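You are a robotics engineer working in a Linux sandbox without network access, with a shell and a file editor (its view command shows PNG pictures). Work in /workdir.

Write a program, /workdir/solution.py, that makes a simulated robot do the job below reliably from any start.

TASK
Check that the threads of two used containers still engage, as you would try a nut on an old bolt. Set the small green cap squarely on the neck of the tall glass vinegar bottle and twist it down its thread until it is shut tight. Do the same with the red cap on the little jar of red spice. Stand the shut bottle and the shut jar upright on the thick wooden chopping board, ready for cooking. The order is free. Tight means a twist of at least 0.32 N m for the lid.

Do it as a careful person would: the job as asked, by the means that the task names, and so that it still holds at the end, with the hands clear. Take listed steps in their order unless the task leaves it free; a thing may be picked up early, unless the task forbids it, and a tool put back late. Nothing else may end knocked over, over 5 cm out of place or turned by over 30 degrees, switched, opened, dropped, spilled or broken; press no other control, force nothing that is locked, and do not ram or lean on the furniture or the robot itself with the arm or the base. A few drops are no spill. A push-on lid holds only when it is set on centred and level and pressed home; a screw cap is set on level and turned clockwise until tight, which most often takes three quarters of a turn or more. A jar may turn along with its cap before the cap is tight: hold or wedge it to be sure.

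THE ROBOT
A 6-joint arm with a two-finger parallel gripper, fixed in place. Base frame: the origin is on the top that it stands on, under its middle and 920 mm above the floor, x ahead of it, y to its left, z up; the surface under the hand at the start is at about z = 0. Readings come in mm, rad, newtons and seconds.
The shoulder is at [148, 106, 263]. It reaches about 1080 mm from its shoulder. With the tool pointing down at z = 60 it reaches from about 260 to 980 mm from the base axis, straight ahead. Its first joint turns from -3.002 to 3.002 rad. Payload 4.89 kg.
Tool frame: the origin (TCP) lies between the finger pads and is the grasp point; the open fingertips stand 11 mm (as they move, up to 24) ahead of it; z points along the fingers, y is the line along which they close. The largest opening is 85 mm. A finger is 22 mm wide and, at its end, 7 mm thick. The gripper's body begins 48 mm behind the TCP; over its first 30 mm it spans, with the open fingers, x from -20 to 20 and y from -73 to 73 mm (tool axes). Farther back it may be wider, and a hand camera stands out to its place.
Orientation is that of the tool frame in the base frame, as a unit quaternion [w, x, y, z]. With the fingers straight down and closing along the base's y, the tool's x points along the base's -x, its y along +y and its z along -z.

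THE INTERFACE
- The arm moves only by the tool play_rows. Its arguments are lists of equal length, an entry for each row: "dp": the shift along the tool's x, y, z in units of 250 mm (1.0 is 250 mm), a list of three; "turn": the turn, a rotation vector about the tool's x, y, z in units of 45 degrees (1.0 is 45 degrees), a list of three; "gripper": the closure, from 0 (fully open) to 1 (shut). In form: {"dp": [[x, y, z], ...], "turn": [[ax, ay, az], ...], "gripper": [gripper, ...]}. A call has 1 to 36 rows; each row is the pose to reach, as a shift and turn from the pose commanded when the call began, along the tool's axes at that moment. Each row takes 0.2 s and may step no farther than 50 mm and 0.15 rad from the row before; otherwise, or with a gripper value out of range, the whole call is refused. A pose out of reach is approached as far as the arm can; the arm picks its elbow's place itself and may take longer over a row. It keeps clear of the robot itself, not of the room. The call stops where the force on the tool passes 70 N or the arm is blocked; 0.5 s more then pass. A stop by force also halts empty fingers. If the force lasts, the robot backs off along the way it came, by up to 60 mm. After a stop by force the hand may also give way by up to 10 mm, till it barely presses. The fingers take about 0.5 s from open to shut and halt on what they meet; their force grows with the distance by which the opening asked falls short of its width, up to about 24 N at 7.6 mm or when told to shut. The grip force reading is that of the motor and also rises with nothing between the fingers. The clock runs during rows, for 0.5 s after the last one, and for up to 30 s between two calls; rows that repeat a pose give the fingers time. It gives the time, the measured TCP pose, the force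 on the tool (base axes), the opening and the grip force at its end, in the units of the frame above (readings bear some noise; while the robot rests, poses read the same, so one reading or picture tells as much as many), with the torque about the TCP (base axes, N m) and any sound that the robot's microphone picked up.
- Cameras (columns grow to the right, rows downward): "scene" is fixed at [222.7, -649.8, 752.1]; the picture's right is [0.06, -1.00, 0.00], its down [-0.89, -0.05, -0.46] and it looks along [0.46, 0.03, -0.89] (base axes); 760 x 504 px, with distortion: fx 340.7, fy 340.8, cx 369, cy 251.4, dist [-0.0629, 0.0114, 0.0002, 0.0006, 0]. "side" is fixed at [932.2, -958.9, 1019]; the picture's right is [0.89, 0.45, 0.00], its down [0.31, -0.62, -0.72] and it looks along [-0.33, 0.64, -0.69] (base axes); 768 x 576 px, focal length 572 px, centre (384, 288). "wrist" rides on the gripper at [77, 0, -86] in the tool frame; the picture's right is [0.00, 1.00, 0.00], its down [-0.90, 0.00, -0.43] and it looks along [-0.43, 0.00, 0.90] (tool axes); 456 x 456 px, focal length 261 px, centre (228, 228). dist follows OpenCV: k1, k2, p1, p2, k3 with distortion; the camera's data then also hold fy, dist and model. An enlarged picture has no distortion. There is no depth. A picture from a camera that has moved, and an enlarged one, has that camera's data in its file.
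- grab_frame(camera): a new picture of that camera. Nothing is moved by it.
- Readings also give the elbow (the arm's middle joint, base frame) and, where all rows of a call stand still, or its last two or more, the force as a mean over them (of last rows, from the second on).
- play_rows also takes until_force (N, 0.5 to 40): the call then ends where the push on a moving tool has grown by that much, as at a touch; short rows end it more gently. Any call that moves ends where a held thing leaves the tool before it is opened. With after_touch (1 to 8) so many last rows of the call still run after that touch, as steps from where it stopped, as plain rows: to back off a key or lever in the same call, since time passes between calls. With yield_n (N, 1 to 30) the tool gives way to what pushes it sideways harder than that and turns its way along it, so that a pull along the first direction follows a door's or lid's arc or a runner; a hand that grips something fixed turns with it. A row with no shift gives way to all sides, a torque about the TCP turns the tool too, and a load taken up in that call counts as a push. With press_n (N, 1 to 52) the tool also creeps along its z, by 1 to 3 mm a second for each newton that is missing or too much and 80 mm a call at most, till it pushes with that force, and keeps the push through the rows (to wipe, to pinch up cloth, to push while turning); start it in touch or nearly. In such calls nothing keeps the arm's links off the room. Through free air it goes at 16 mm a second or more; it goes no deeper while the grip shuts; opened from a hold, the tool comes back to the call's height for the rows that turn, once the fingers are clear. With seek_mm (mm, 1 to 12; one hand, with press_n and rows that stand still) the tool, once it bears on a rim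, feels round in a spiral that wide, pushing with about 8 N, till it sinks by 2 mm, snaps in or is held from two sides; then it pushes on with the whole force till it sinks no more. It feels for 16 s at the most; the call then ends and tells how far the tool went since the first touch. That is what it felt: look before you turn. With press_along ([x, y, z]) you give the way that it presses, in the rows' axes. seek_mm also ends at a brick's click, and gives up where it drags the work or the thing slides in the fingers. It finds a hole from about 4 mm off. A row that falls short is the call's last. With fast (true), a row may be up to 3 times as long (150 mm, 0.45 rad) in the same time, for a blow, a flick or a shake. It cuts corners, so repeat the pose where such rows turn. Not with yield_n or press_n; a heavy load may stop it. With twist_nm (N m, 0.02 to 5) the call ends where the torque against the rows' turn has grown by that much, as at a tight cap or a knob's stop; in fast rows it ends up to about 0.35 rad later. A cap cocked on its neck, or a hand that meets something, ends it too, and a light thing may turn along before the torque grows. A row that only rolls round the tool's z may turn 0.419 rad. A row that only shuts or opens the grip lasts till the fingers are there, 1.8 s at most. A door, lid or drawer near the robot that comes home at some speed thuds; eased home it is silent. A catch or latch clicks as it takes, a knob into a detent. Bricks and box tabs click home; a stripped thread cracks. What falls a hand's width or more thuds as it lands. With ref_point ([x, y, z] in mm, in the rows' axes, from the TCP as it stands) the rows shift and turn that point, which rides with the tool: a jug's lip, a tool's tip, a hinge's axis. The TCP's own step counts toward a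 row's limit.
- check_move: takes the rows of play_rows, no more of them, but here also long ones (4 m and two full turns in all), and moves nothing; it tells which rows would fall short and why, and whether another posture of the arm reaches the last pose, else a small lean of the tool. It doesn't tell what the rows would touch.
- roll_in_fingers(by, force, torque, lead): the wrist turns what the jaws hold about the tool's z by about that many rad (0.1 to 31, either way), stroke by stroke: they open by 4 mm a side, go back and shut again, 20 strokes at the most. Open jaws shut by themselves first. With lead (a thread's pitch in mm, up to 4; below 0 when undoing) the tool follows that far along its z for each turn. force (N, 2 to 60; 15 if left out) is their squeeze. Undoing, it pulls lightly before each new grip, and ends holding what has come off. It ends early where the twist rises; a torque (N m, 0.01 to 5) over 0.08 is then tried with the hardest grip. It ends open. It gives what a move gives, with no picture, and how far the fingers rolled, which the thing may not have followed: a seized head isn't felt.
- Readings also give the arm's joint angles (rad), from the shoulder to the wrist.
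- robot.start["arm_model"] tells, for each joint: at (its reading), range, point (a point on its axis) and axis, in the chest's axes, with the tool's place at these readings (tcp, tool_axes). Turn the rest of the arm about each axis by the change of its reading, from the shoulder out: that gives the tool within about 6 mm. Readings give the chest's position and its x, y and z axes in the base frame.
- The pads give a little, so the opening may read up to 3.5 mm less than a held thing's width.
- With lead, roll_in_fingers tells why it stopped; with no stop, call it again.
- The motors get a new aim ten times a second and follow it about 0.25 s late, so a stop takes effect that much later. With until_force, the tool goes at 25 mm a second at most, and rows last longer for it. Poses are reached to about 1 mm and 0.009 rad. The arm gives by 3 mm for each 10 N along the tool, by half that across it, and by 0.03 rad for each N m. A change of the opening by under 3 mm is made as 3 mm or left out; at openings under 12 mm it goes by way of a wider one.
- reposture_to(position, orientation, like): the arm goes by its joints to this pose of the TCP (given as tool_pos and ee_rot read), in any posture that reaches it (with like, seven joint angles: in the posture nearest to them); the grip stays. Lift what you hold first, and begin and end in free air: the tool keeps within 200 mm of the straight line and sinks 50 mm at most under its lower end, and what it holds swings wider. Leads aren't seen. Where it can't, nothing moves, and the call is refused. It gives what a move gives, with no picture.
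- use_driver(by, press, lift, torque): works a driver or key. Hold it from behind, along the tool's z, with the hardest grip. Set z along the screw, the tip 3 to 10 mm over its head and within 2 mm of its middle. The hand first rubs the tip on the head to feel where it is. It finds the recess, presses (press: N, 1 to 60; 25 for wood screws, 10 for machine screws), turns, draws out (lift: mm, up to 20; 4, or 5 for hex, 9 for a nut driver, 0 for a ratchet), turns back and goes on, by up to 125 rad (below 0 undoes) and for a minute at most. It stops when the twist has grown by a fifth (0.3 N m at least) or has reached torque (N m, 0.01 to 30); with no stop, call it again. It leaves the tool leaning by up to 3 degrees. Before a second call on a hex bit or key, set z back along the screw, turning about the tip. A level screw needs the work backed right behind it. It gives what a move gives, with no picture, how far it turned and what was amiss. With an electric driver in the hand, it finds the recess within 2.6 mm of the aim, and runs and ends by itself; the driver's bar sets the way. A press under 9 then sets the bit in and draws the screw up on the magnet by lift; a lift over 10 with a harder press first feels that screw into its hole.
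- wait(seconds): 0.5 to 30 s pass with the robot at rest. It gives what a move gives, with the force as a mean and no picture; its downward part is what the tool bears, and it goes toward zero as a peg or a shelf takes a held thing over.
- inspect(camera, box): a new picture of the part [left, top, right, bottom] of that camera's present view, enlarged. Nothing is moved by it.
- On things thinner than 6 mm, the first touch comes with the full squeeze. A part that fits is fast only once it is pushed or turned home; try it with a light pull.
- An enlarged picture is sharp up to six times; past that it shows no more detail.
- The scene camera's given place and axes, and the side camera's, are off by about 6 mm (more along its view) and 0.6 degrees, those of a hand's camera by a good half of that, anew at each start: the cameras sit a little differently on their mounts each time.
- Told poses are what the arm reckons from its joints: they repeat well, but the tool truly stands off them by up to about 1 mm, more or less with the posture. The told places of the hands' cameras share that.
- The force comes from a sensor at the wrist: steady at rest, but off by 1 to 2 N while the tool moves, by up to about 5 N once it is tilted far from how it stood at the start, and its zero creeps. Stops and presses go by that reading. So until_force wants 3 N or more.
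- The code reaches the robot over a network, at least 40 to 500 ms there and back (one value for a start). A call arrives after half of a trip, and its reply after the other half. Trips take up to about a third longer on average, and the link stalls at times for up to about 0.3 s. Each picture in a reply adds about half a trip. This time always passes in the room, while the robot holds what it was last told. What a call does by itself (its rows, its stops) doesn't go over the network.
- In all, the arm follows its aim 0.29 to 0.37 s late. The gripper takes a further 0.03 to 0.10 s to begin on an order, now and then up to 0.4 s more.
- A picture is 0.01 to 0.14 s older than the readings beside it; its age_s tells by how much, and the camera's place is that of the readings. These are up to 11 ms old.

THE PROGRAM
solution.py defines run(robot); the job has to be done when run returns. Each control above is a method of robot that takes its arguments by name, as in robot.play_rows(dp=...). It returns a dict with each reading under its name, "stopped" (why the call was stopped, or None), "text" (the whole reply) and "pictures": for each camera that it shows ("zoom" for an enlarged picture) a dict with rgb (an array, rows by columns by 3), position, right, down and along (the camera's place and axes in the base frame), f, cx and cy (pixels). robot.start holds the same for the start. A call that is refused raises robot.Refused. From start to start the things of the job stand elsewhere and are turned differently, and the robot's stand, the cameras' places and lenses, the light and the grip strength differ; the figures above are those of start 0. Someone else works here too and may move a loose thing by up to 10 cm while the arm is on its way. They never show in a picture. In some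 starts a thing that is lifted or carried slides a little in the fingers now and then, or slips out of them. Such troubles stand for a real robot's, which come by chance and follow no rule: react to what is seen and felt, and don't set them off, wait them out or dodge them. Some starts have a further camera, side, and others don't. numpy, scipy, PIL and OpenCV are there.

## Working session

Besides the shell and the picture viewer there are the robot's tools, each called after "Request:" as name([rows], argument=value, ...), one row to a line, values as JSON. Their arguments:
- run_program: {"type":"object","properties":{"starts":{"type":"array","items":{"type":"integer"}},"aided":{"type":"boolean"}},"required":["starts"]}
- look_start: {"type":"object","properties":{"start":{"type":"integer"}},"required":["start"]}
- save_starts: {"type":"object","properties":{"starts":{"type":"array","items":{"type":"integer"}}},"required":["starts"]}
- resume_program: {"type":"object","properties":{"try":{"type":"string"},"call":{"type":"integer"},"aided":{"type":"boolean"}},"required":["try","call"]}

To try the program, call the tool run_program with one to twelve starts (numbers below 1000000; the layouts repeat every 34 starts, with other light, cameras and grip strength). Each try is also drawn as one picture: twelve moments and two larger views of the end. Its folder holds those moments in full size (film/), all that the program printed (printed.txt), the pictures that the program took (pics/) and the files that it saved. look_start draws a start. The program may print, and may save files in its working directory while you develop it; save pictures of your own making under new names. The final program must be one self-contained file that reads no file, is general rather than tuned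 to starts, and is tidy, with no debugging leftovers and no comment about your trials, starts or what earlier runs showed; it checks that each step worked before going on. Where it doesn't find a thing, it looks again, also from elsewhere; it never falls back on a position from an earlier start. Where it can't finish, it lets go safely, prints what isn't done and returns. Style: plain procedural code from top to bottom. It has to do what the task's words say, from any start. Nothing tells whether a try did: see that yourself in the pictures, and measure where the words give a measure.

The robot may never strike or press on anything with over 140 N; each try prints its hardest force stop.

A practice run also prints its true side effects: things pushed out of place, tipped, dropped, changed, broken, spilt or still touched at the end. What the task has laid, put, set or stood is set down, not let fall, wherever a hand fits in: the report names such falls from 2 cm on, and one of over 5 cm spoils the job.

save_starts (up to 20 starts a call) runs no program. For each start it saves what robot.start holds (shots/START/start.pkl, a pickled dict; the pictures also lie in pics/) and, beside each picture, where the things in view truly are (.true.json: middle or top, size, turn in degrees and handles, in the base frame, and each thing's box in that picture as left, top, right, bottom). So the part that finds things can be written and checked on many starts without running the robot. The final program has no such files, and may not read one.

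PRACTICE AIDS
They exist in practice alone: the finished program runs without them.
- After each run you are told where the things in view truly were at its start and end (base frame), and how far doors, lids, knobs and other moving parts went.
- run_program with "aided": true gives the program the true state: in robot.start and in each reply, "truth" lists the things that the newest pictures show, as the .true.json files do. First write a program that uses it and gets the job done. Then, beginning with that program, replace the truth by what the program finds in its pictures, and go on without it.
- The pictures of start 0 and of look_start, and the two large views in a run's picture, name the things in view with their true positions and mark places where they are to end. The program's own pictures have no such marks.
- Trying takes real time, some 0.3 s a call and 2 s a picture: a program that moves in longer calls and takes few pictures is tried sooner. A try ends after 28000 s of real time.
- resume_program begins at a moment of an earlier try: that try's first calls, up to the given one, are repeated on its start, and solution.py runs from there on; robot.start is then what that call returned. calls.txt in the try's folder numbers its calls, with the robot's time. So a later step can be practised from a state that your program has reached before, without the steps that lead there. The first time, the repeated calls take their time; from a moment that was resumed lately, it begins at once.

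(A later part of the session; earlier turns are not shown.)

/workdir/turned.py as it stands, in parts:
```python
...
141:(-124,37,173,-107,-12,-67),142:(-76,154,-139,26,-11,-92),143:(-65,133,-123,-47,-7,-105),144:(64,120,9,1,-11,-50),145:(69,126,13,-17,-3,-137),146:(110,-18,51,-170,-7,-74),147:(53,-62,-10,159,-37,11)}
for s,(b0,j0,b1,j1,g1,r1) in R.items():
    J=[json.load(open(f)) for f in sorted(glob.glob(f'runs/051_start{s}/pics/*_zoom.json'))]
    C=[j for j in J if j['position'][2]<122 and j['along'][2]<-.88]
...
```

View /workdir/runs/058_start170/film.png

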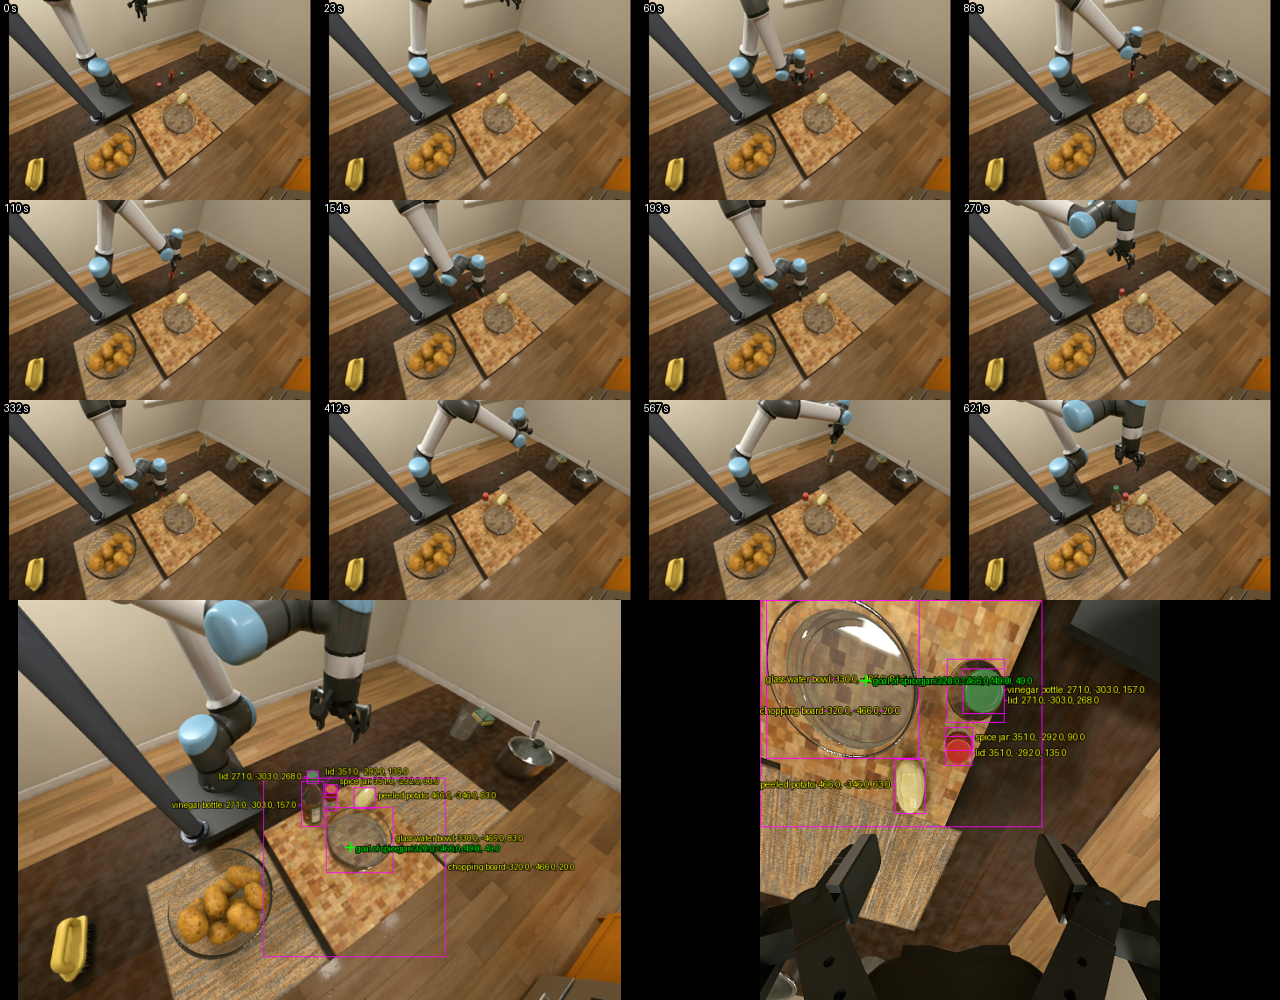

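```bash
cd /workdir; python - <<'EOF'
s = open('turned.py').read()
a, b = s.index('R={'), s.index('for s,(b0')
s = s[:a] + '''R={160:(-50,-52,-114,161,-13,-150),161:(-15,-12,-75,-144,-14,145),162:(104,-91,47,128,-6,-104),163:(-157,-149,141,68,-28,-126),164:(170,-71,107,105,7,-115),
165:(71,88,9,-49,7,76),166:(-64,-101,-126,135,2,-46),167:(-131,-74,168,163,6,-60),168:(-102,-90,-155,160,-108,-49),169:(150,-5,90,-146,6,-73),170:(128,140,73,-113,11,115),171:(-171,143,131,10,-7,-58)}
''' + s[b:].replace('051_start', '058_start').replace("    out=[]\n", "    out=[]; groups=[g for g in groups if len(g)>1]\n")
open('turned2.py', 'w').write(s)
EOF
python turned2.py
```

```text
160 2 [4, 3] jar, bottle turned [270, 270]
161 2 [3, 3] jar, bottle turned [276, 275]
162 2 [3, 3] jar, bottle turned [270, 271]
163 2 [3, 9] jar, bottle turned [271, 267]
164 2 [3, 6] jar, bottle turned [278, 270]
165 2 [3, 3] jar, bottle turned [270, 265]
166 2 [3, 3] jar, bottle turned [271, 270]
167 2 [3, 3] jar, bottle turned [270, 271]
168 2 [3, 10] jar, bottle turned [271, 271]
169 2 [3, 3] jar, bottle turned [274, 274]
170 2 [5, 3] jar, bottle turned [269, 274]
171 2 [3, 3] jar, bottle turned [270, 270]
```

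```bash
cd /workdir; ./mk
```

```text
(no output)
```

Request:
run_program(starts=[165,163], aided=true)

```text
start 165: the program ran to its end; ended at 422 s after 271 calls; force stops 0; side effects: none; picture: runs/059_start165/film.png
truly, at the start (base frame, mm): vinegar bottle middle [914.0, -141.0, 117.0], turned 71.0 degrees; spice jar middle [476.0, -53.0, 50.0], turned 88.0 degrees; chopping board middle [472.0, -460.0, 20.0], turned 180.0 degrees; glass water bowl middle [482.0, -460.0, 83.0], turned -180.0 degrees; peeled potato middle [619.0, -340.0, 63.0], turned -161.0 degrees; lid middle [580.0, -100.0, 9.0], turned 180.0 degrees; potato middle [134.0, -375.0, 72.0], turned 136.0 degrees; potato middle [145.0, -448.0, 88.0], turned -85.0 degrees
truly, at the end (base frame, mm): vinegar bottle middle [404.0, -302.0, 157.0], turned 9.0 degrees; spice jar middle [504.0, -288.0, 90.0], turned -45.0 degrees; chopping board middle [471.0, -461.0, 20.0], turned -180.0 degrees; lid middle [404.0, -301.0, 268.0], turned 3.0 degrees; lid middle [504.0, -288.0, 135.0], turned 77.0 degrees; peeled potato middle [618.0, -342.0, 63.0], turned -161.0 degrees; glass water bowl middle [481.0, -461.0, 83.0], turned -180.0 degrees
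The spice jar is shut tight and stands on the board.
The vinegar bottle is shut tight and stands on the board.

start 163: the program ran to its end; ended at 432 s after 258 calls; force stops 0; side effects: none; picture: runs/059_start163/film.png
truly, at the start (base frame, mm): vinegar bottle middle [811.0, -65.0, 117.0], turned -157.0 degrees; spice jar middle [484.0, 29.0, 50.0], turned -149.0 degrees; chopping board middle [372.0, -410.0, 20.0], turned 180.0 degrees
truly, at the end (base frame, mm): vinegar bottle middle [293.0, -252.0, 157.0], turned 147.0 degrees; spice jar middle [405.0, -239.0, 90.0], turned 71.0 degrees; chopping board middle [371.0, -412.0, 20.0], turned -180.0 degrees; lid middle [293.0, -252.0, 268.0], turned -25.0 degrees; lid middle [405.0, -239.0, 135.0], turned -122.0 degrees; peeled potato middle [518.0, -292.0, 63.0], turned -161.0 degrees; glass water bowl middle [381.0, -412.0, 83.0], turned -180.0 degrees
The spice jar is shut tight and stands on the board.
The vinegar bottle is shut tight and stands on the board.
```

```bash
cd /workdir; cp main.py solution.py; cmp solution.py main_v6.py && echo restored; for s in 165 163; do ./lg $s "stand_on_board|tighten|run_down" 150; ./lg $s " move " 140 | tail -5; done
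```

```text
restored
 193 62 run_down True true [477, -54, 50] t0 cap [477, -54, 95] t0 turned 247
 485 126 tighten true [515, -224, 50] t0 cap [515, -224, 95] t0 turned 269 t=187
 573 143 stand_on_board true [504, -288, 90] t0 cap [504, -288, 135] t0 turned 269 t=219
 936 215 run_down True true [669, 10, 117] t0 cap [669, 10, 228] t0 turned 250
1060 242 tighten true [670, 9, 117] t0 cap [670, 9, 228] t0 turned 270 t=371
1214 266 stand_on_board true [404, -302, 157] t0 cap [404, -301, 268] t0 turned 270 t=415
1028 235 move [668.7 8. 187.2] yaw 0.97 F [-1.6, 1, 52.4] Mz 0.35 27] t0 turned 266
1032 236 move [668.8 8. 187.2] yaw 0.89 F [-3, 1.5, 50.7] Mz 0.37 27] t0 turned 270
1037 237 move [668.8 8. 187.2] yaw 0.81 F [-1.7, 2.5, 53] Mz 0.61 27] t0 turned 271
1041 238 move [669.1 8. 187.2] yaw 0.73 F [-1.6, 1.7, 50.3] Mz 0.59 27] t0 turned 271
1046 239 move [668.8 8. 187.2] yaw 0.65 F [0.1, -0.2, 51.8] Mz 0.59 27] t0 turned 271
 229 66 run_down True true [484, 28, 50] t0 cap [484, 28, 95] t0 turned 246
 593 131 tighten true [416, -175, 50] t0 cap [416, -175, 95] t0 turned 270 t=214
 706 148 stand_on_board true [405, -239, 90] t0 cap [405, -239, 135] t0 turned 270 t=248
 880 197 run_down True true [810, -65, 117] t0 cap [810, -65, 228] t0 turned 254
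 925 224 tighten true [811, -66, 117] t0 cap [811, -66, 228] t0 turned 271 t=368
1136 253 stand_on_board true [293, -252, 157] t0 cap [293, -252, 268] t0 turned 270 t=424
 912 217 move [810.6 -67.1 187.7] yaw 0.99 F [-3, -0.7, 49.9] Mz 0.33 27] t0 turned 265
 914 218 move [810.2 -67.2 187.7] yaw 0.91 F [0, 0.3, 49.5] Mz 0.33 27] t0 turned 269
 916 219 move [810.7 -67. 187.6] yaw 0.83 F [-0.7, 2.4, 52.6] Mz 0.46 27] t0 turned 271
 917 220 move [810.8 -67.4 187.7] yaw 0.75 F [1, -0.5, 49.6] Mz 0.50 27] t0 turned 271
 920 221 move [810.8 -68.1 187.8] yaw 0.67 F [0.4, -0.2, 51.6] Mz 0.56 27] t0 turned 270
```

```bash
cd /workdir; cmp solution.py main_v6.py && cmp solution.py runs/058_start160/solution.py && echo "solution = version run in 058"; grep -n -i "truth\|DEV\|pickle\|open(" solution.py; ls runs | tail -4
```

```text
solution = version run in 058
058_start170
058_start171
059_start163
059_start165
```

Request:
run_program(starts=[172,173,174,175,176,177,178,179,180,181,182,183])

```text
start 172: the program ran to its end; ended at 427 s after 275 calls; force stops 0; side effects: none; picture: runs/060_start172/film.png
truly, at the start (base frame, mm): vinegar bottle middle [960.0, 85.0, 117.0], turned -79.0 degrees; spice jar middle [675.0, 52.0, 50.0], turned 156.0 degrees; chopping board middle [422.0, -410.0, 20.0], turned 180.0 degrees; glass water bowl middle [432.0, -410.0, 83.0], turned -180.0 degrees; peeled potato middle [569.0, -290.0, 63.0], turned -161.0 degrees
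truly, at the end (base frame, mm): vinegar bottle middle [351.0, -255.0, 157.0], turned -139.0 degrees; spice jar middle [460.0, -241.0, 90.0], turned 10.0 degrees; chopping board middle [421.0, -413.0, 20.0], turned -180.0 degrees; lid middle [351.0, -255.0, 268.0], turned -89.0 degrees; lid middle [460.0, -241.0, 135.0], turned -73.0 degrees; peeled potato middle [570.0, -295.0, 63.0], turned -161.0 degrees; glass water bowl middle [431.0, -413.0, 83.0], turned -180.0 degrees
truly, parts that move: cloth drawer slides from 0 (shut) to 350 (open) mm: 0 at the start, 0 to 0 on the way, 0 at the end
The spice jar is shut tight and stands on the board.
The vinegar bottle is shut tight and stands on the board.

start 173: the program ran to its end; ended at 520 s after 285 calls; force stops 0; side effects: none; picture: runs/060_start173/film.png
truly, at the start (base frame, mm): vinegar bottle middle [922.0, -94.0, 117.0], turned 154.0 degrees; spice jar middle [425.0, -10.0, 50.0], turned -149.0 degrees; chopping board middle [372.0, -460.0, 20.0], turned 180.0 degrees
truly, at the end (base frame, mm): vinegar bottle middle [305.0, -305.0, 157.0], turned 96.0 degrees; spice jar middle [416.0, -291.0, 90.0], turned 75.0 degrees; chopping board middle [371.0, -462.0, 20.0], turned -180.0 degrees; lid middle [305.0, -305.0, 268.0], turned 11.0 degrees; lid middle [416.0, -291.0, 135.0], turned -162.0 degrees; peeled potato middle [518.0, -343.0, 63.0], turned -161.0 degrees; glass water bowl middle [381.0, -462.0, 83.0], turned -180.0 degrees
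truly, parts that move: cloth drawer slides from 0 (shut) to 350 (open) mm: 0 at the start, 0 to 0 on the way, 0 at the end
The spice jar is shut tight and stands on the board.
The vinegar bottle is shut tight and stands on the board.

start 174: the program ran to its end; ended at 435 s after 289 calls; force stops 0; side effects: none; picture: runs/060_start174/film.png
truly, at the start (base frame, mm): vinegar bottle middle [965.0, 111.0, 117.0], turned 167.0 degrees; spice jar middle [882.0, -39.0, 50.0], turned 92.0 degrees; chopping board middle [472.0, -410.0, 20.0], turned 180.0 degrees; lid middle [580.0, -50.0, 9.0], turned 180.0 degrees; peeled potato middle [619.0, -290.0, 63.0], turned -161.0 degrees; glass water bowl middle [482.0, -410.0, 83.0], turned -180.0 degrees
truly, at the end (base frame, mm): vinegar bottle middle [400.0, -253.0, 157.0], turned 108.0 degrees; spice jar middle [501.0, -240.0, 90.0], turned -77.0 degrees; chopping board middle [471.0, -413.0, 20.0], turned -180.0 degrees; lid middle [400.0, -253.0, 268.0], turned 6.0 degrees; lid middle [501.0, -240.0, 135.0], turned -102.0 degrees; peeled potato middle [618.0, -293.0, 63.0], turned -161.0 degrees; glass water bowl middle [481.0, -413.0, 83.0], turned -180.0 degrees
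The spice jar is shut tight and stands on the board.
The vinegar bottle is shut tight and stands on the board.

start 175: the program ran to its end; ended at 424 s after 273 calls; force stops 0; side effects: none; picture: runs/060_start175/film.png
truly, at the start (base frame, mm): vinegar bottle middle [1064.0, 48.0, 117.0], turned -124.0 degrees; spice jar middle [515.0, 127.0, 50.0], turned 37.0 degrees; chopping board middle [422.0, -410.0, 20.0], turned 180.0 degrees
truly, at the end (base frame, mm): vinegar bottle middle [355.0, -253.0, 157.0], turned 176.0 degrees; spice jar middle [453.0, -239.0, 90.0], turned -78.0 degrees; chopping board middle [421.0, -411.0, 20.0], turned -180.0 degrees; lid middle [355.0, -253.0, 268.0], turned -89.0 degrees; lid middle [453.0, -239.0, 135.0], turned -35.0 degrees; peeled potato middle [568.0, -291.0, 63.0], turned -161.0 degrees; glass water bowl middle [432.0, -411.0, 83.0], turned -180.0 degrees
truly, parts that move: cloth drawer slides from 0 (shut) to 350 (open) mm: 0 at the start, 0 to 0 on the way, 0 at the end
The spice jar is shut tight and stands on the board.
The vinegar bottle is shut tight and stands on the board.

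start 176: the program ran to its end; ended at 468 s after 285 calls; force stops 0; side effects: none; picture: runs/060_start176/film.png
truly, at the start (base frame, mm): vinegar bottle middle [1058.0, -44.0, 117.0], turned -76.0 degrees; spice jar middle [636.0, -157.0, 50.0], turned 154.0 degrees; chopping board middle [422.0, -460.0, 20.0], turned 180.0 degrees
truly, at the end (base frame, mm): vinegar bottle middle [353.0, -302.0, 157.0], turned -136.0 degrees; spice jar middle [463.0, -289.0, 90.0], turned 7.0 degrees; chopping board middle [421.0, -462.0, 20.0], turned -180.0 degrees; lid middle [353.0, -302.0, 268.0], turned -13.0 degrees; lid middle [463.0, -289.0, 135.0], turned -109.0 degrees; peeled potato middle [568.0, -342.0, 63.0], turned -161.0 degrees; glass water bowl middle [431.0, -462.0, 83.0], turned -180.0 degrees
The spice jar is shut tight and stands on the board.
The vinegar bottle is shut tight and stands on the board.

start 177: the program ran to its end; ended at 547 s after 309 calls; force stops 0; side effects: none; picture: runs/060_start177/film.png
truly, at the start (base frame, mm): vinegar bottle middle [940.0, -45.0, 117.0], turned -65.0 degrees; spice jar middle [824.0, -2.0, 50.0], turned 133.0 degrees; chopping board middle [422.0, -460.0, 20.0], turned 180.0 degrees; glass water bowl middle [432.0, -460.0, 83.0], turned -180.0 degrees; potato middle [95.0, -448.0, 88.0], turned -85.0 degrees; potato middle [84.0, -375.0, 72.0], turned 136.0 degrees; peeled potato middle [569.0, -340.0, 63.0], turned -161.0 degrees; potato middle [43.0, -475.0, 77.0], turned 123.0 degrees
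truly, at the end (base frame, mm): vinegar bottle middle [350.0, -303.0, 157.0], turned -123.0 degrees; spice jar middle [460.0, -288.0, 90.0], turned -40.0 degrees; chopping board middle [421.0, -463.0, 20.0], turned -180.0 degrees; lid middle [350.0, -303.0, 268.0], turned -7.0 degrees; lid middle [460.0, -288.0, 135.0], turned -99.0 degrees; peeled potato middle [570.0, -345.0, 63.0], turned -161.0 degrees; glass water bowl middle [431.0, -462.0, 83.0], turned -180.0 degrees
The spice jar is shut tight and stands on the board.
The vinegar bottle is shut tight and stands on the board.

start 178: the program ran to its end; ended at 434 s after 277 calls; force stops 0; side effects: none; picture: runs/060_start178/film.png
truly, at the start (base frame, mm): vinegar bottle middle [1085.0, -131.0, 117.0], turned 64.0 degrees; spice jar middle [693.0, -9.0, 50.0], turned 120.0 degrees; chopping board middle [422.0, -460.0, 20.0], turned 180.0 degrees
truly, at the end (base frame, mm): vinegar bottle middle [345.0, -301.0, 157.0], turned 2.0 degrees; spice jar middle [457.0, -288.0, 90.0], turned -16.0 degrees; chopping board middle [421.0, -461.0, 20.0], turned -180.0 degrees; lid middle [345.0, -301.0, 268.0], turned -11.0 degrees; lid middle [457.0, -288.0, 135.0], turned -62.0 degrees; peeled potato middle [570.0, -344.0, 63.0], turned -161.0 degrees; glass water bowl middle [432.0, -461.0, 83.0], turned -180.0 degrees
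truly, parts that move: cloth drawer slides from 0 (shut) to 350 (open) mm: 0 at the start, 0 to 0 on the way, 0 at the end
The spice jar is shut tight and stands on the board.
The vinegar bottle is shut tight and stands on the board.

start 179: the program ran to its end; ended at 382 s after 259 calls; force stops 0; side effects: none; picture: runs/060_start179/film.png
truly, at the start (base frame, mm): vinegar bottle middle [708.0, -61.0, 117.0], turned 69.0 degrees; spice jar middle [497.0, 81.0, 50.0], turned 126.0 degrees; chopping board middle [422.0, -410.0, 20.0], turned 180.0 degrees; lid middle [530.0, -50.0, 9.0], turned 180.0 degrees; peeled potato middle [569.0, -290.0, 63.0], turned -161.0 degrees; lid middle [780.0, -50.0, 9.0], turned 180.0 degrees
truly, at the end (base frame, mm): vinegar bottle middle [354.0, -252.0, 157.0], turned 12.0 degrees; spice jar middle [463.0, -240.0, 90.0], turned -15.0 degrees; chopping board middle [421.0, -412.0, 20.0], turned -180.0 degrees; lid middle [354.0, -252.0, 268.0], turned -3.0 degrees; lid middle [463.0, -240.0, 135.0], turned -129.0 degrees; peeled potato middle [570.0, -295.0, 63.0], turned -161.0 degrees; glass water bowl middle [431.0, -412.0, 83.0], turned -180.0 degrees
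truly, parts that move: cloth drawer slides from 0 (shut) to 350 (open) mm: 0 at the start, 0 to 0 on the way, 0 at the end
The spice jar is shut tight and stands on the board.
The vinegar bottle is shut tight and stands on the board.

start 180: the program ran to its end; ended at 391 s after 277 calls; force stops 0; side effects: none; picture: runs/060_start180/film.png
truly, at the start (base frame, mm): vinegar bottle middle [1067.0, 6.0, 117.0], turned 110.0 degrees; spice jar middle [617.0, 103.0, 50.0], turned -18.0 degrees; chopping board middle [422.0, -410.0, 20.0], turned 180.0 degrees; lid middle [530.0, -50.0, 9.0], turned 180.0 degrees; peeled potato middle [569.0, -290.0, 63.0], turned -161.0 degrees
truly, at the end (base frame, mm): vinegar bottle middle [351.0, -249.0, 157.0], turned 50.0 degrees; spice jar middle [460.0, -238.0, 90.0], turned -144.0 degrees; chopping board middle [421.0, -411.0, 20.0], turned -180.0 degrees; lid middle [351.0, -249.0, 268.0], turned -88.0 degrees; lid middle [460.0, -238.0, 135.0], turned -49.0 degrees; peeled potato middle [568.0, -291.0, 63.0], turned -161.0 degrees; glass water bowl middle [431.0, -411.0, 83.0], turned -180.0 degrees
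The spice jar is shut tight and stands on the board.
The vinegar bottle is shut tight and stands on the board.

start 181: the program ran to its end; ended at 370 s after 254 calls; force stops 0; side effects: none; picture: runs/060_start181/film.png
truly, at the start (base frame, mm): vinegar bottle middle [789.0, -9.0, 117.0], turned 53.0 degrees; spice jar middle [573.0, -185.0, 50.0], turned -62.0 degrees; chopping board middle [422.0, -460.0, 20.0], turned 180.0 degrees; peeled potato middle [569.0, -340.0, 63.0], turned -161.0 degrees
truly, at the end (base frame, mm): vinegar bottle middle [356.0, -303.0, 157.0], turned -5.0 degrees; spice jar middle [457.0, -290.0, 90.0], turned 157.0 degrees; chopping board middle [421.0, -463.0, 20.0], turned -180.0 degrees; lid middle [356.0, -303.0, 268.0], turned -32.0 degrees; lid middle [457.0, -290.0, 135.0], turned 10.0 degrees; peeled potato middle [569.0, -345.0, 63.0], turned -161.0 degrees; glass water bowl middle [431.0, -463.0, 83.0], turned -180.0 degrees
The spice jar is shut tight and stands on the board.
The vinegar bottle is shut tight and stands on the board.

start 182: the program ran to its end; ended at 428 s after 288 calls; force stops 0; side effects: none; picture: runs/060_start182/film.png
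truly, at the start (base frame, mm): vinegar bottle middle [900.0, -137.0, 117.0], turned -178.0 degrees; spice jar middle [811.0, 60.0, 50.0], turned 52.0 degrees; chopping board middle [422.0, -460.0, 20.0], turned 180.0 degrees; lid middle [530.0, -100.0, 9.0], turned 180.0 degrees
truly, at the end (base frame, mm): vinegar bottle middle [351.0, -301.0, 157.0], turned 125.0 degrees; spice jar middle [461.0, -289.0, 90.0], turned -82.0 degrees; chopping board middle [421.0, -462.0, 20.0], turned -180.0 degrees; lid middle [351.0, -301.0, 268.0], turned -7.0 degrees; lid middle [461.0, -289.0, 135.0], turned -53.0 degrees; peeled potato middle [568.0, -342.0, 63.0], turned -161.0 degrees; glass water bowl middle [431.0, -462.0, 83.0], turned -180.0 degrees
The spice jar is shut tight and stands on the board.
The vinegar bottle is shut tight and stands on the board.

start 183: the program ran to its end; ended at 440 s after 287 calls; force stops 0; side effects: none; picture: runs/060_start183/film.png
truly, at the start (base frame, mm): vinegar bottle middle [1027.0, -16.0, 117.0], turned 85.0 degrees; spice jar middle [844.0, 12.0, 50.0], turned -18.0 degrees; chopping board middle [422.0, -460.0, 20.0], turned 180.0 degrees
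truly, at the end (base frame, mm): vinegar bottle middle [351.0, -301.0, 157.0], turned 20.0 degrees; spice jar middle [463.0, -290.0, 90.0], turned -143.0 degrees; chopping board middle [421.0, -461.0, 20.0], turned -180.0 degrees; lid middle [351.0, -301.0, 268.0], turned -18.0 degrees; lid middle [463.0, -290.0, 135.0], turned -47.0 degrees; peeled potato middle [568.0, -341.0, 63.0], turned -161.0 degrees; glass water bowl middle [432.0, -461.0, 83.0], turned -180.0 degrees
The spice jar is shut tight and stands on the board.
The vinegar bottle is shut tight and stands on the board.
```

```bash
cd /workdir; python - <<'EOF'
s = open('turned2.py').read()
a, b = s.index('R={'), s.index('for s,(b0')
s = s[:a] + '''R={172:(-79,156,-139,10,-89,-73),173:(154,-149,96,75,11,-162),174:(167,92,108,-77,6,-102),175:(-124,37,176,-78,-89,-35),176:(-76,154,-136,7,-13,-109),177:(-65,133,-123,-40,-7,-99),
178:(64,120,2,-16,-11,-62),179:(69,126,12,-15,-3,-129),180:(110,-18,50,-144,-88,-49),181:(53,-62,-5,157,-32,10),182:(-178,52,125,-82,-7,-53),183:(85,-18,20,-143,-18,-47)}
''' + s[b:].replace('058_start', '060_start')
open('turned3.py', 'w').write(s)
EOF
python turned3.py; cmp solution.py runs/060_start183/solution.py && cmp solution.py runs/058_start160/solution.py && echo "final file = the one run in both batches"; grep -n -i -E "truth|pickle|open\(|\bDEV\b|trial" solution.py; grep -h Trying runs/058_*/printed.txt runs/060_*/printed.txt
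```

```text
172 2 [3, 3] jar, bottle turned [270, 270]
173 2 [3, 3] jar, bottle turned [271, 271]
174 2 [3, 3] jar, bottle turned [270, 270]
175 2 [3, 3] jar, bottle turned [270, 271]
176 2 [3, 3] jar, bottle turned [268, 274]
177 2 [3, 3] jar, bottle turned [271, 270]
178 2 [3, 3] jar, bottle turned [270, 270]
179 2 [3, 3] jar, bottle turned [263, 269]
180 2 [3, 3] jar, bottle turned [271, 270]
181 2 [3, 3] jar, bottle turned [269, 270]
182 2 [3, 4] jar, bottle turned [270, 271]
183 2 [3, 4] jar, bottle turned [270, 270]
final file = the one run in both batches
Trying again: the red cap slipped out of the fingers
Trying again: the cap of the spice jar is not tight yet
```

View /workdir/runs/060_start183/film.png

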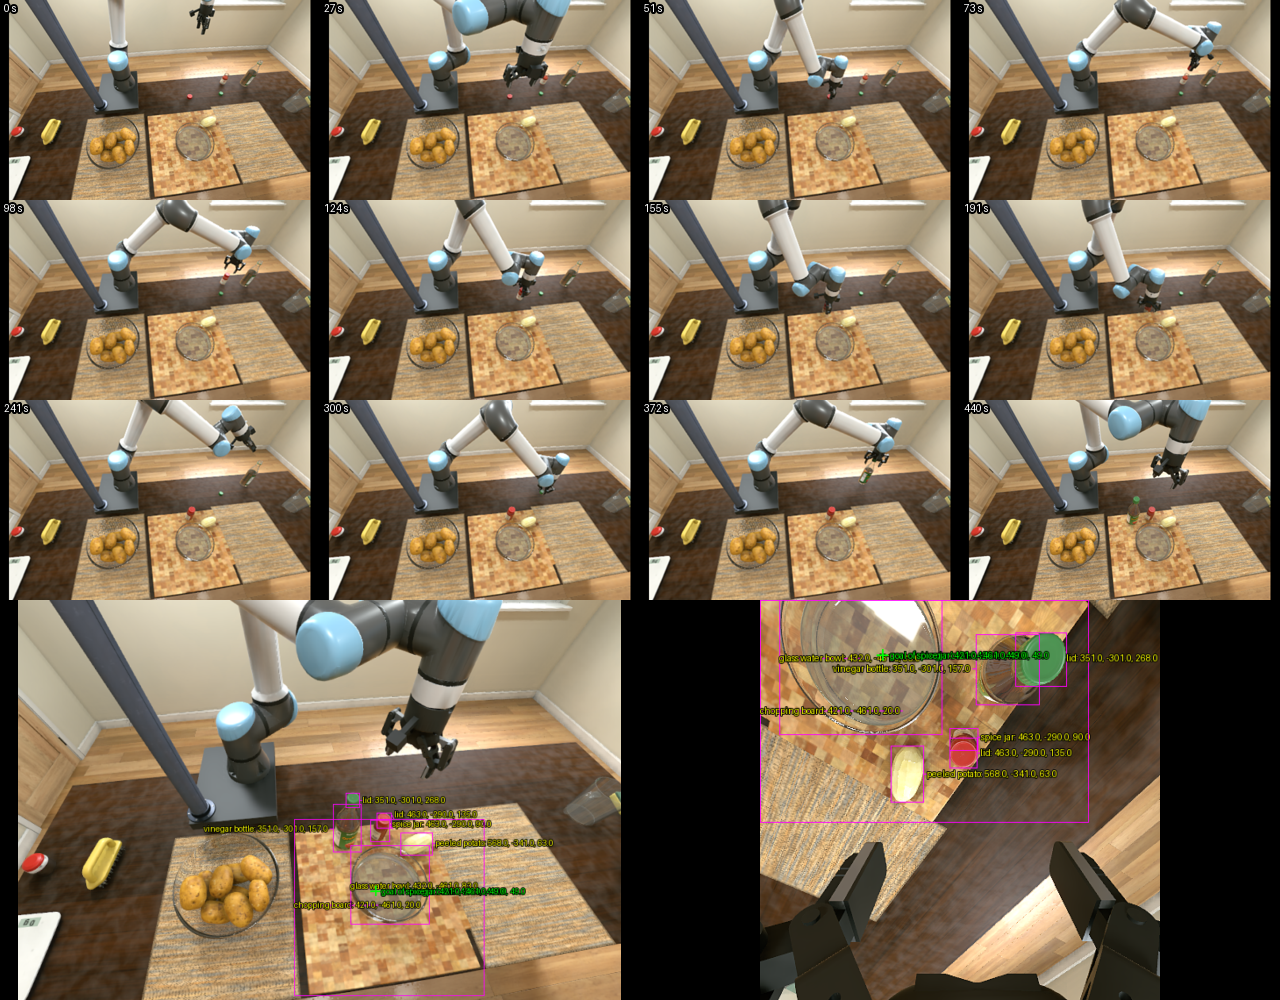

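```bash
cd /workdir && cmp solution.py main.py && cmp main.py main_v6.py && wc -l solution.py && cat mk && cat lg && ls runs | tail -30
```

```text
1287 solution.py
#!/bin/bash
cd /workdir; cat main.py devtail.py > solution.py; python -c "import solution"
#!/bin/bash
# lg START [grep pattern] : log of the newest run of that start
d=$(ls -d /workdir/runs/*_start$1 | tail -1); grep -E "${2:-.}" $d/log.txt | sed -E 's/array//g; s/\.0\b//g; s/ +/ /g; s/\[ /[/g' | cut -c1-${3:-200}
057_start29
057_start3
057_start33
057_start6
058_start160
058_start161
058_start162
058_start163
058_start164
058_start165
058_start166
058_start167
058_start168
058_start169
058_start170
058_start171
059_start163
059_start165
060_start172
060_start173
060_start174
060_start175
060_start176
060_start177
060_start178
060_start179
060_start180
060_start181
060_start182
060_start183
```

```bash
cd /workdir && ./mk && cat devtail.py | head -80 && cat runs/060_start179/printed.txt | tail -40
```

```text
# ======== DEV
import functools, pickle, time
np.set_printoptions(precision=1, suppress=True, linewidth=220)
DEV = SimpleNamespace(T={}, log=open('log.txt','w'), pics=[], t0=time.time())
def L(*a): print('%4d' % (time.time() - DEV.t0), *a, file=DEV.log, flush=True)
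def _upd(r):
    for t in r.get('truth', []):
        n = t['name']
        if n == 'lid': n = 'red cap' if max(t['size']) > 35 else 'green cap'
        DEV.T[n] = t
class _Abort(Exception): pass
DEV.limit = 900
class _Spy:
    def __init__(s, robot): s.r = robot; s.start = robot.start; s.Refused = robot.Refused; s.n = 0; _upd(robot.start)
    def __getattr__(s, k):
        f = getattr(s.r, k)
        def g(**kw):
            r = f(**kw); s.n += 1; _upd(r)
            if k == 'wait': L('   wait', r['ft_force'], r['moment'])
            if r.get('time_s', 0) > DEV.limit: L('DEV ABORT'); raise _Abort()
            if r.get('stopped') and 'as much as was asked' not in r['stopped'] or 'sound' in r.get('text','').lower(): L('   !!', s.n, r['text'][:260].replace('\n',' | '))
            return r
        return g
def _state(v):
    j, l = DEV.T.get(v.name), DEV.T.get((v.cap or v).name)
    if not j or not l: return ''
    s = 'true %s t%d' % (j['centre'], j['tilt'])
    if l is not j: s += ' cap %s t%d turned %d' % (l['centre'], l['tilt'], (getattr(v, 'rel0', 0) - l['yaw'] + j['yaw']) % 360)
    return s
def _wrap(name, after):
    f = globals()[name]
    @functools.wraps(f)
    def g(*a, **k):
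        try: r = f(*a, **k)
        except Setback as e:
            L(arm.robot.n, name, 'SETBACK', type(e).__name__, e); raise
        s = after(r, *a, **k)
        if s is not None: L(arm.robot.n, name, s)
        return r
    globals()[name] = g
def _err(t): return '%s %s%s' % (t.name[:5], t.xy, '' if t.xy is None or t.name not in DEV.T else ' e%s' % (t.xy - DEV.T[t.name]['centre'][:2]))
def _fit(r, picture, tint, outline, foot, xy, reach):
    if r[1] < 0.85: DEV.pics.append((picture, '', outline, foot, xy, reach, r, dict(DEV.T)))
    return 'reach %d share %.2f shift %s' % (reach, r[1], r[0] - xy) if r[1] < 0.85 else None
def _likely(r, pictures, masks, z, kernel):
    if not any(p is pictures for p in DEV.surv): DEV.surv.append(pictures)
DEV.surv = []
_wrap('likely_places', _likely)
_wrap('survey', lambda r: ' | '.join(_err(t) + ' +%d' % len(t.guesses) for t in room.things))
_wrap('study_board', lambda r: '%s %.3f clutter %d true %s' % (room.board.front, room.board.angle, len(room.clutter), DEV.T.get('chopping board', {}).get('centre')))
_wrap('fit_outline', _fit)
_wrap('hover_over', lambda r, t, z, yaw: None)
_wrap('locate', lambda r, t, *a: None)
_wrap('centre_on', lambda r, t, z, yaw: '%s cam %s' % (_err(t), arm.camera_place[:2]))
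_wrap('run_down', lambda r, v: '%s %s' % (v.capped, _state(v)))
_wrap('stray_of', lambda r, v, y: '%.1f %s' % (r, _err(v)))
_wrap('feel_for_cap', lambda r, v: '%s %s' % (v.capped, _state(v)))
_wrap('hangs_free', lambda r: '%s p %s dF %s M %s %s' % (r, measured()[0], arm.reply['ft_force'] - arm.idle_force, arm.reply['moment'], _state(arm.held)[:32]))
_wrap('take_leaning', lambda r, t: _err(t))
_wrap('release', lambda r: ' '.join('%s %s t%d' % (n[:3], t['centre'], t['tilt']) for n, t in DEV.T.items() if n[:3] in ('red', 'gre', 'spi', 'vin') and np.linalg.norm(np.array(t['centre'][:2]) - arm.p[:2]) < 60))
_wrap('close_on', lambda r, t: '%s gap %.1f f %.1f p %s %s' % (t.name, arm.reply['finger_gap'], arm.reply['grip_force'], measured()[0], _state(t)))
_wrap('feel', lambda r, *a, **k: '%s %s F %s' % (r, measured()[0], arm.reply['ft_force']))
_wrap('route', lambda r, *a: r and str(r))
for _n in ('put_cap_on', 'tighten', 'stand_on_board', 'fetch', 'wedge'): _wrap(_n, lambda r, v: _state(v) + ' t=%d' % arm.reply['time_s'])
def _mv(r, *a, **k):
    if 'press_n' in k and 'yaw' not in k:
        v = min((room.jar, room.bottle), key=lambda t: 1e9 if t.xy is None else np.linalg.norm(t.xy - arm.p[:2]))
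        if v.name in DEV.T and v.cap.name in DEV.T: v.rel0 = DEV.T[v.cap.name]['yaw'] - DEV.T[v.name]['yaw']
    if k.get('turn') == 0.04 or 'press_n' in k:
        v = min((room.jar, room.bottle), key=lambda t: 1e9 if t.xy is None else np.linalg.norm(t.xy - arm.p[:2]))
        return '  %s yaw %.2f F %s Mz %.2f %s' % (measured()[0], arm.yaw, arm.reply['ft_force'], arm.reply['moment'][2], _state(v)[-19:])
_wrap('move', _mv)
_run = run
def run(robot):
    try: _run(_Spy(robot))
    except _Abort: print('DEV ABORT')
    finally: pickle.dump((DEV.pics[:40], DEV.surv[-3:], DEV.T), open('data.pkl', 'wb'))
def cheat(robot):
    robot = _Spy(robot)
The spice jar is shut tight and stands on the board.
The vinegar bottle is shut tight and stands on the board.
```

Request:
run_program(starts=[179], aided=true)

```text
start 179: the program ran to its end; ended at 435 s after 302 calls; force stops 0; side effects: none; picture: runs/061_start179/film.png
truly, at the start (base frame, mm): vinegar bottle middle [708.0, -61.0, 117.0], turned 69.0 degrees; spice jar middle [497.0, 81.0, 50.0], turned 126.0 degrees; chopping board middle [422.0, -410.0, 20.0], turned 180.0 degrees; lid middle [530.0, -50.0, 9.0], turned 180.0 degrees; peeled potato middle [569.0, -290.0, 63.0], turned -161.0 degrees; lid middle [780.0, -50.0, 9.0], turned 180.0 degrees
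truly, at the end (base frame, mm): vinegar bottle middle [352.0, -253.0, 157.0], turned 4.0 degrees; spice jar middle [463.0, -241.0, 90.0], turned -19.0 degrees; chopping board middle [421.0, -413.0, 20.0], turned -180.0 degrees; lid middle [352.0, -253.0, 268.0], turned -10.0 degrees; lid middle [463.0, -241.0, 135.0], turned -137.0 degrees; peeled potato middle [567.0, -293.0, 63.0], turned -161.0 degrees; glass water bowl middle [431.0, -412.0, 83.0], turned -180.0 degrees
truly, parts that move: cloth drawer slides from 0 (shut) to 350 (open) mm: 0 at the start, 0 to 0 on the way, 0 at the end
The spice jar is shut tight and stands on the board.
The vinegar bottle is shut tight and stands on the board.
```

```bash
cd /workdir && cp main.py solution.py && cmp solution.py main_v6.py && wc -l solution.py && ./lg 179 "tighten|stand_on_board|put_cap_on|run_down|SETBACK|!!" && echo ---- && ./lg 179 "Mz" | tail -40
```

```text
1287 solution.py
 139 60 run_down True true [498, 81, 50] t0 cap [498, 81, 95] t0 turned 247
 139 60 put_cap_on true [498, 81, 50] t0 cap [498, 81, 95] t0 turned 247 t=91
 548 158 tighten true [475, -175, 50] t0 cap [475, -175, 95] t0 turned 270 t=221
 621 175 stand_on_board true [463, -241, 90] t0 cap [463, -241, 135] t0 turned 270 t=251
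 940 247 run_down True true [589, -50, 117] t0 cap [589, -50, 228] t0 turned 252
 940 247 put_cap_on true [589, -50, 117] t0 cap [589, -50, 228] t0 turned 252 t=353
1057 274 tighten true [590, -50, 117] t0 cap [590, -50, 228] t0 turned 270 t=387
1243 297 stand_on_board true [352, -253, 157] t0 cap [352, -253, 268] t0 turned 270 t=427
----
 350 130 move [466.3 -176.8 55.2] yaw -0.50 F [-5.2, 13.4, 53] Mz 0.21 95] t1 turned 254
 357 131 move [466.6 -176.5 55.1] yaw -0.58 F [0.2, 16.2, 49.8] Mz 0.16 95] t1 turned 255
 365 132 move [466.7 -176.8 55. ] yaw -0.66 F [-1.8, 15.7, 54.9] Mz 0.20 94] t1 turned 257
 371 133 move [467.4 -176.4 55.1] yaw -0.74 F [4.2, 16.1, 49.5] Mz 0.26 95] t1 turned 257
 376 134 move [467.8 -176.5 55.1] yaw -0.82 F [5.1, 16.7, 49.9] Mz 0.16 95] t1 turned 257
 380 135 move [468.6 -176.6 55. ] yaw -0.90 F [5, 15.9, 52.2] Mz 0.20 94] t0 turned 257
 387 136 move [469. -177.1 55.1] yaw -0.98 F [4.8, 14.7, 49.8] Mz 0.17 95] t1 turned 258
 393 137 move [469.1 -177. 55.1] yaw -1.06 F [7.7, 14.5, 51.6] Mz 0.25 95] t1 turned 259
 401 138 move [469.1 -176.9 55. ] yaw -1.14 F [7.5, 16.9, 50.3] Mz 0.28 95] t1 turned 261
 407 139 move [469. -176.6 54.9] yaw -1.22 F [7.7, 18.2, 51.6] Mz 0.35 94] t1 turned 263
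 413 140 move [469.3 -176.5 54.8] yaw -1.30 F [6.9, 17.9, 51.9] Mz 0.36 94] t1 turned 264
 419 141 move [469.2 -176.4 54.7] yaw -1.38 F [8, 15.3, 50.9] Mz 0.36 94] t1 turned 265
 425 142 move [469.2 -176.4 54.7] yaw -1.46 F [7.6, 15.8, 51.6] Mz 0.31 94] t1 turned 268
 436 143 move [469.1 -176.4 54.8] yaw -1.54 F [7.7, 16.7, 51] Mz 0.23 94] t1 turned 267
 444 144 move [469.3 -176.8 54.9] yaw -1.62 F [5.4, 15.5, 54.1] Mz 0.33 94] t1 turned 268
 452 145 move [469.3 -176.8 55.4] yaw -1.70 F [6.6, 13.9, 51.5] Mz 0.24 95] t1 turned 267
 459 146 move [469.3 -177.7 55.3] yaw -1.78 F [7.6, 15.2, 51.8] Mz 0.42 95] t2 turned 267
 466 147 move [469.4 -177.3 55.3] yaw -1.86 F [8.7, 16.2, 51.2] Mz 0.43 95] t1 turned 269
 475 148 move [469.4 -177.2 55.2] yaw -1.94 F [8.6, 16.1, 51.2] Mz 0.49 95] t1 turned 271
 481 149 move [469.4 -177. 55.1] yaw -2.02 F [8.9, 16, 50.9] Mz 0.47 95] t2 turned 271
 489 150 move [469.4 -177.1 55.1] yaw -2.10 F [9.4, 15.7, 51.1] Mz 0.46 95] t2 turned 270
 496 151 move [469.6 -177.2 55.1] yaw -2.18 F [8, 14.1, 51.3] Mz 0.41 95] t1 turned 270
 506 152 move [469.2 -177.5 55.2] yaw -2.26 F [8, 15.7, 51.5] Mz 0.31 95] t2 turned 271
 515 153 move [469.5 -177.7 55.3] yaw -2.34 F [6.6, 13.7, 51.5] Mz 0.43 95] t2 turned 271
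 523 154 move [469.2 -178.3 55.1] yaw -2.42 F [6.2, 13.2, 51.6] Mz 0.47 95] t2 turned 270
 532 155 move [468.7 -178.2 55.3] yaw -2.50 F [6.8, 16.2, 52.1] Mz 0.54 95] t2 turned 270
 885 241 move [589.7 -50.4 247.2] yaw 2.55 F [-0.8, 0.3, 4.8] Mz -0.07 231] t0 turned 0
 930 243 move [589.5 -49.7 244.3] yaw -2.65 F [-0.2, -0.1, 4.1] Mz 0.08 28] t0 turned 252
 989 260 move [589.5 -51.9 188.3] yaw 1.15 F [-1.2, 0.2, 14.1] Mz -0.04 28] t0 turned 252
 992 261 move [589.8 -52. 188.3] yaw 1.15 F [-2.9, 0.9, 26.2] Mz -0.04 28] t0 turned 252
 997 262 move [590.2 -52.1 188.1] yaw 1.15 F [-4.8, 0.8, 40.4] Mz -0.04 28] t0 turned 252
1001 263 move [590.3 -52.3 188. ] yaw 1.15 F [-4.6, 2.8, 49.7] Mz -0.04 28] t0 turned 252
1004 264 move [589.8 -51.9 187.9] yaw 1.07 F [-3.6, 0.6, 49.1] Mz 0.18 28] t0 turned 255
1008 265 move [589.7 -51.9 187.8] yaw 0.99 F [-3.7, 0.7, 51.3] Mz 0.21 28] t0 turned 259
1011 266 move [589.6 -51.8 187.8] yaw 0.91 F [-3.2, 0.8, 51] Mz 0.26 28] t0 turned 264
1015 267 move [589.4 -51.8 187.6] yaw 0.83 F [-3.2, 0.8, 51.4] Mz 0.27 27] t0 turned 268
1019 268 move [589.5 -51.5 187.6] yaw 0.75 F [-2, -0.2, 51.6] Mz 0.56 27] t0 turned 271
1026 269 move [589.5 -52.2 187.6] yaw 0.67 F [0.4, 0.4, 50.4] Mz 0.47 27] t0 turned 271
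1033 270 move [589.2 -51.9 187.6] yaw 0.59 F [0.6, -3, 50.2] Mz 0.40 27] t0 turned 271
1037 271 move [589.1 -51.7 187.6] yaw 0.51 F [-1.7, 0.4, 51.2] Mz 0.50 27] t0 turned 271
```

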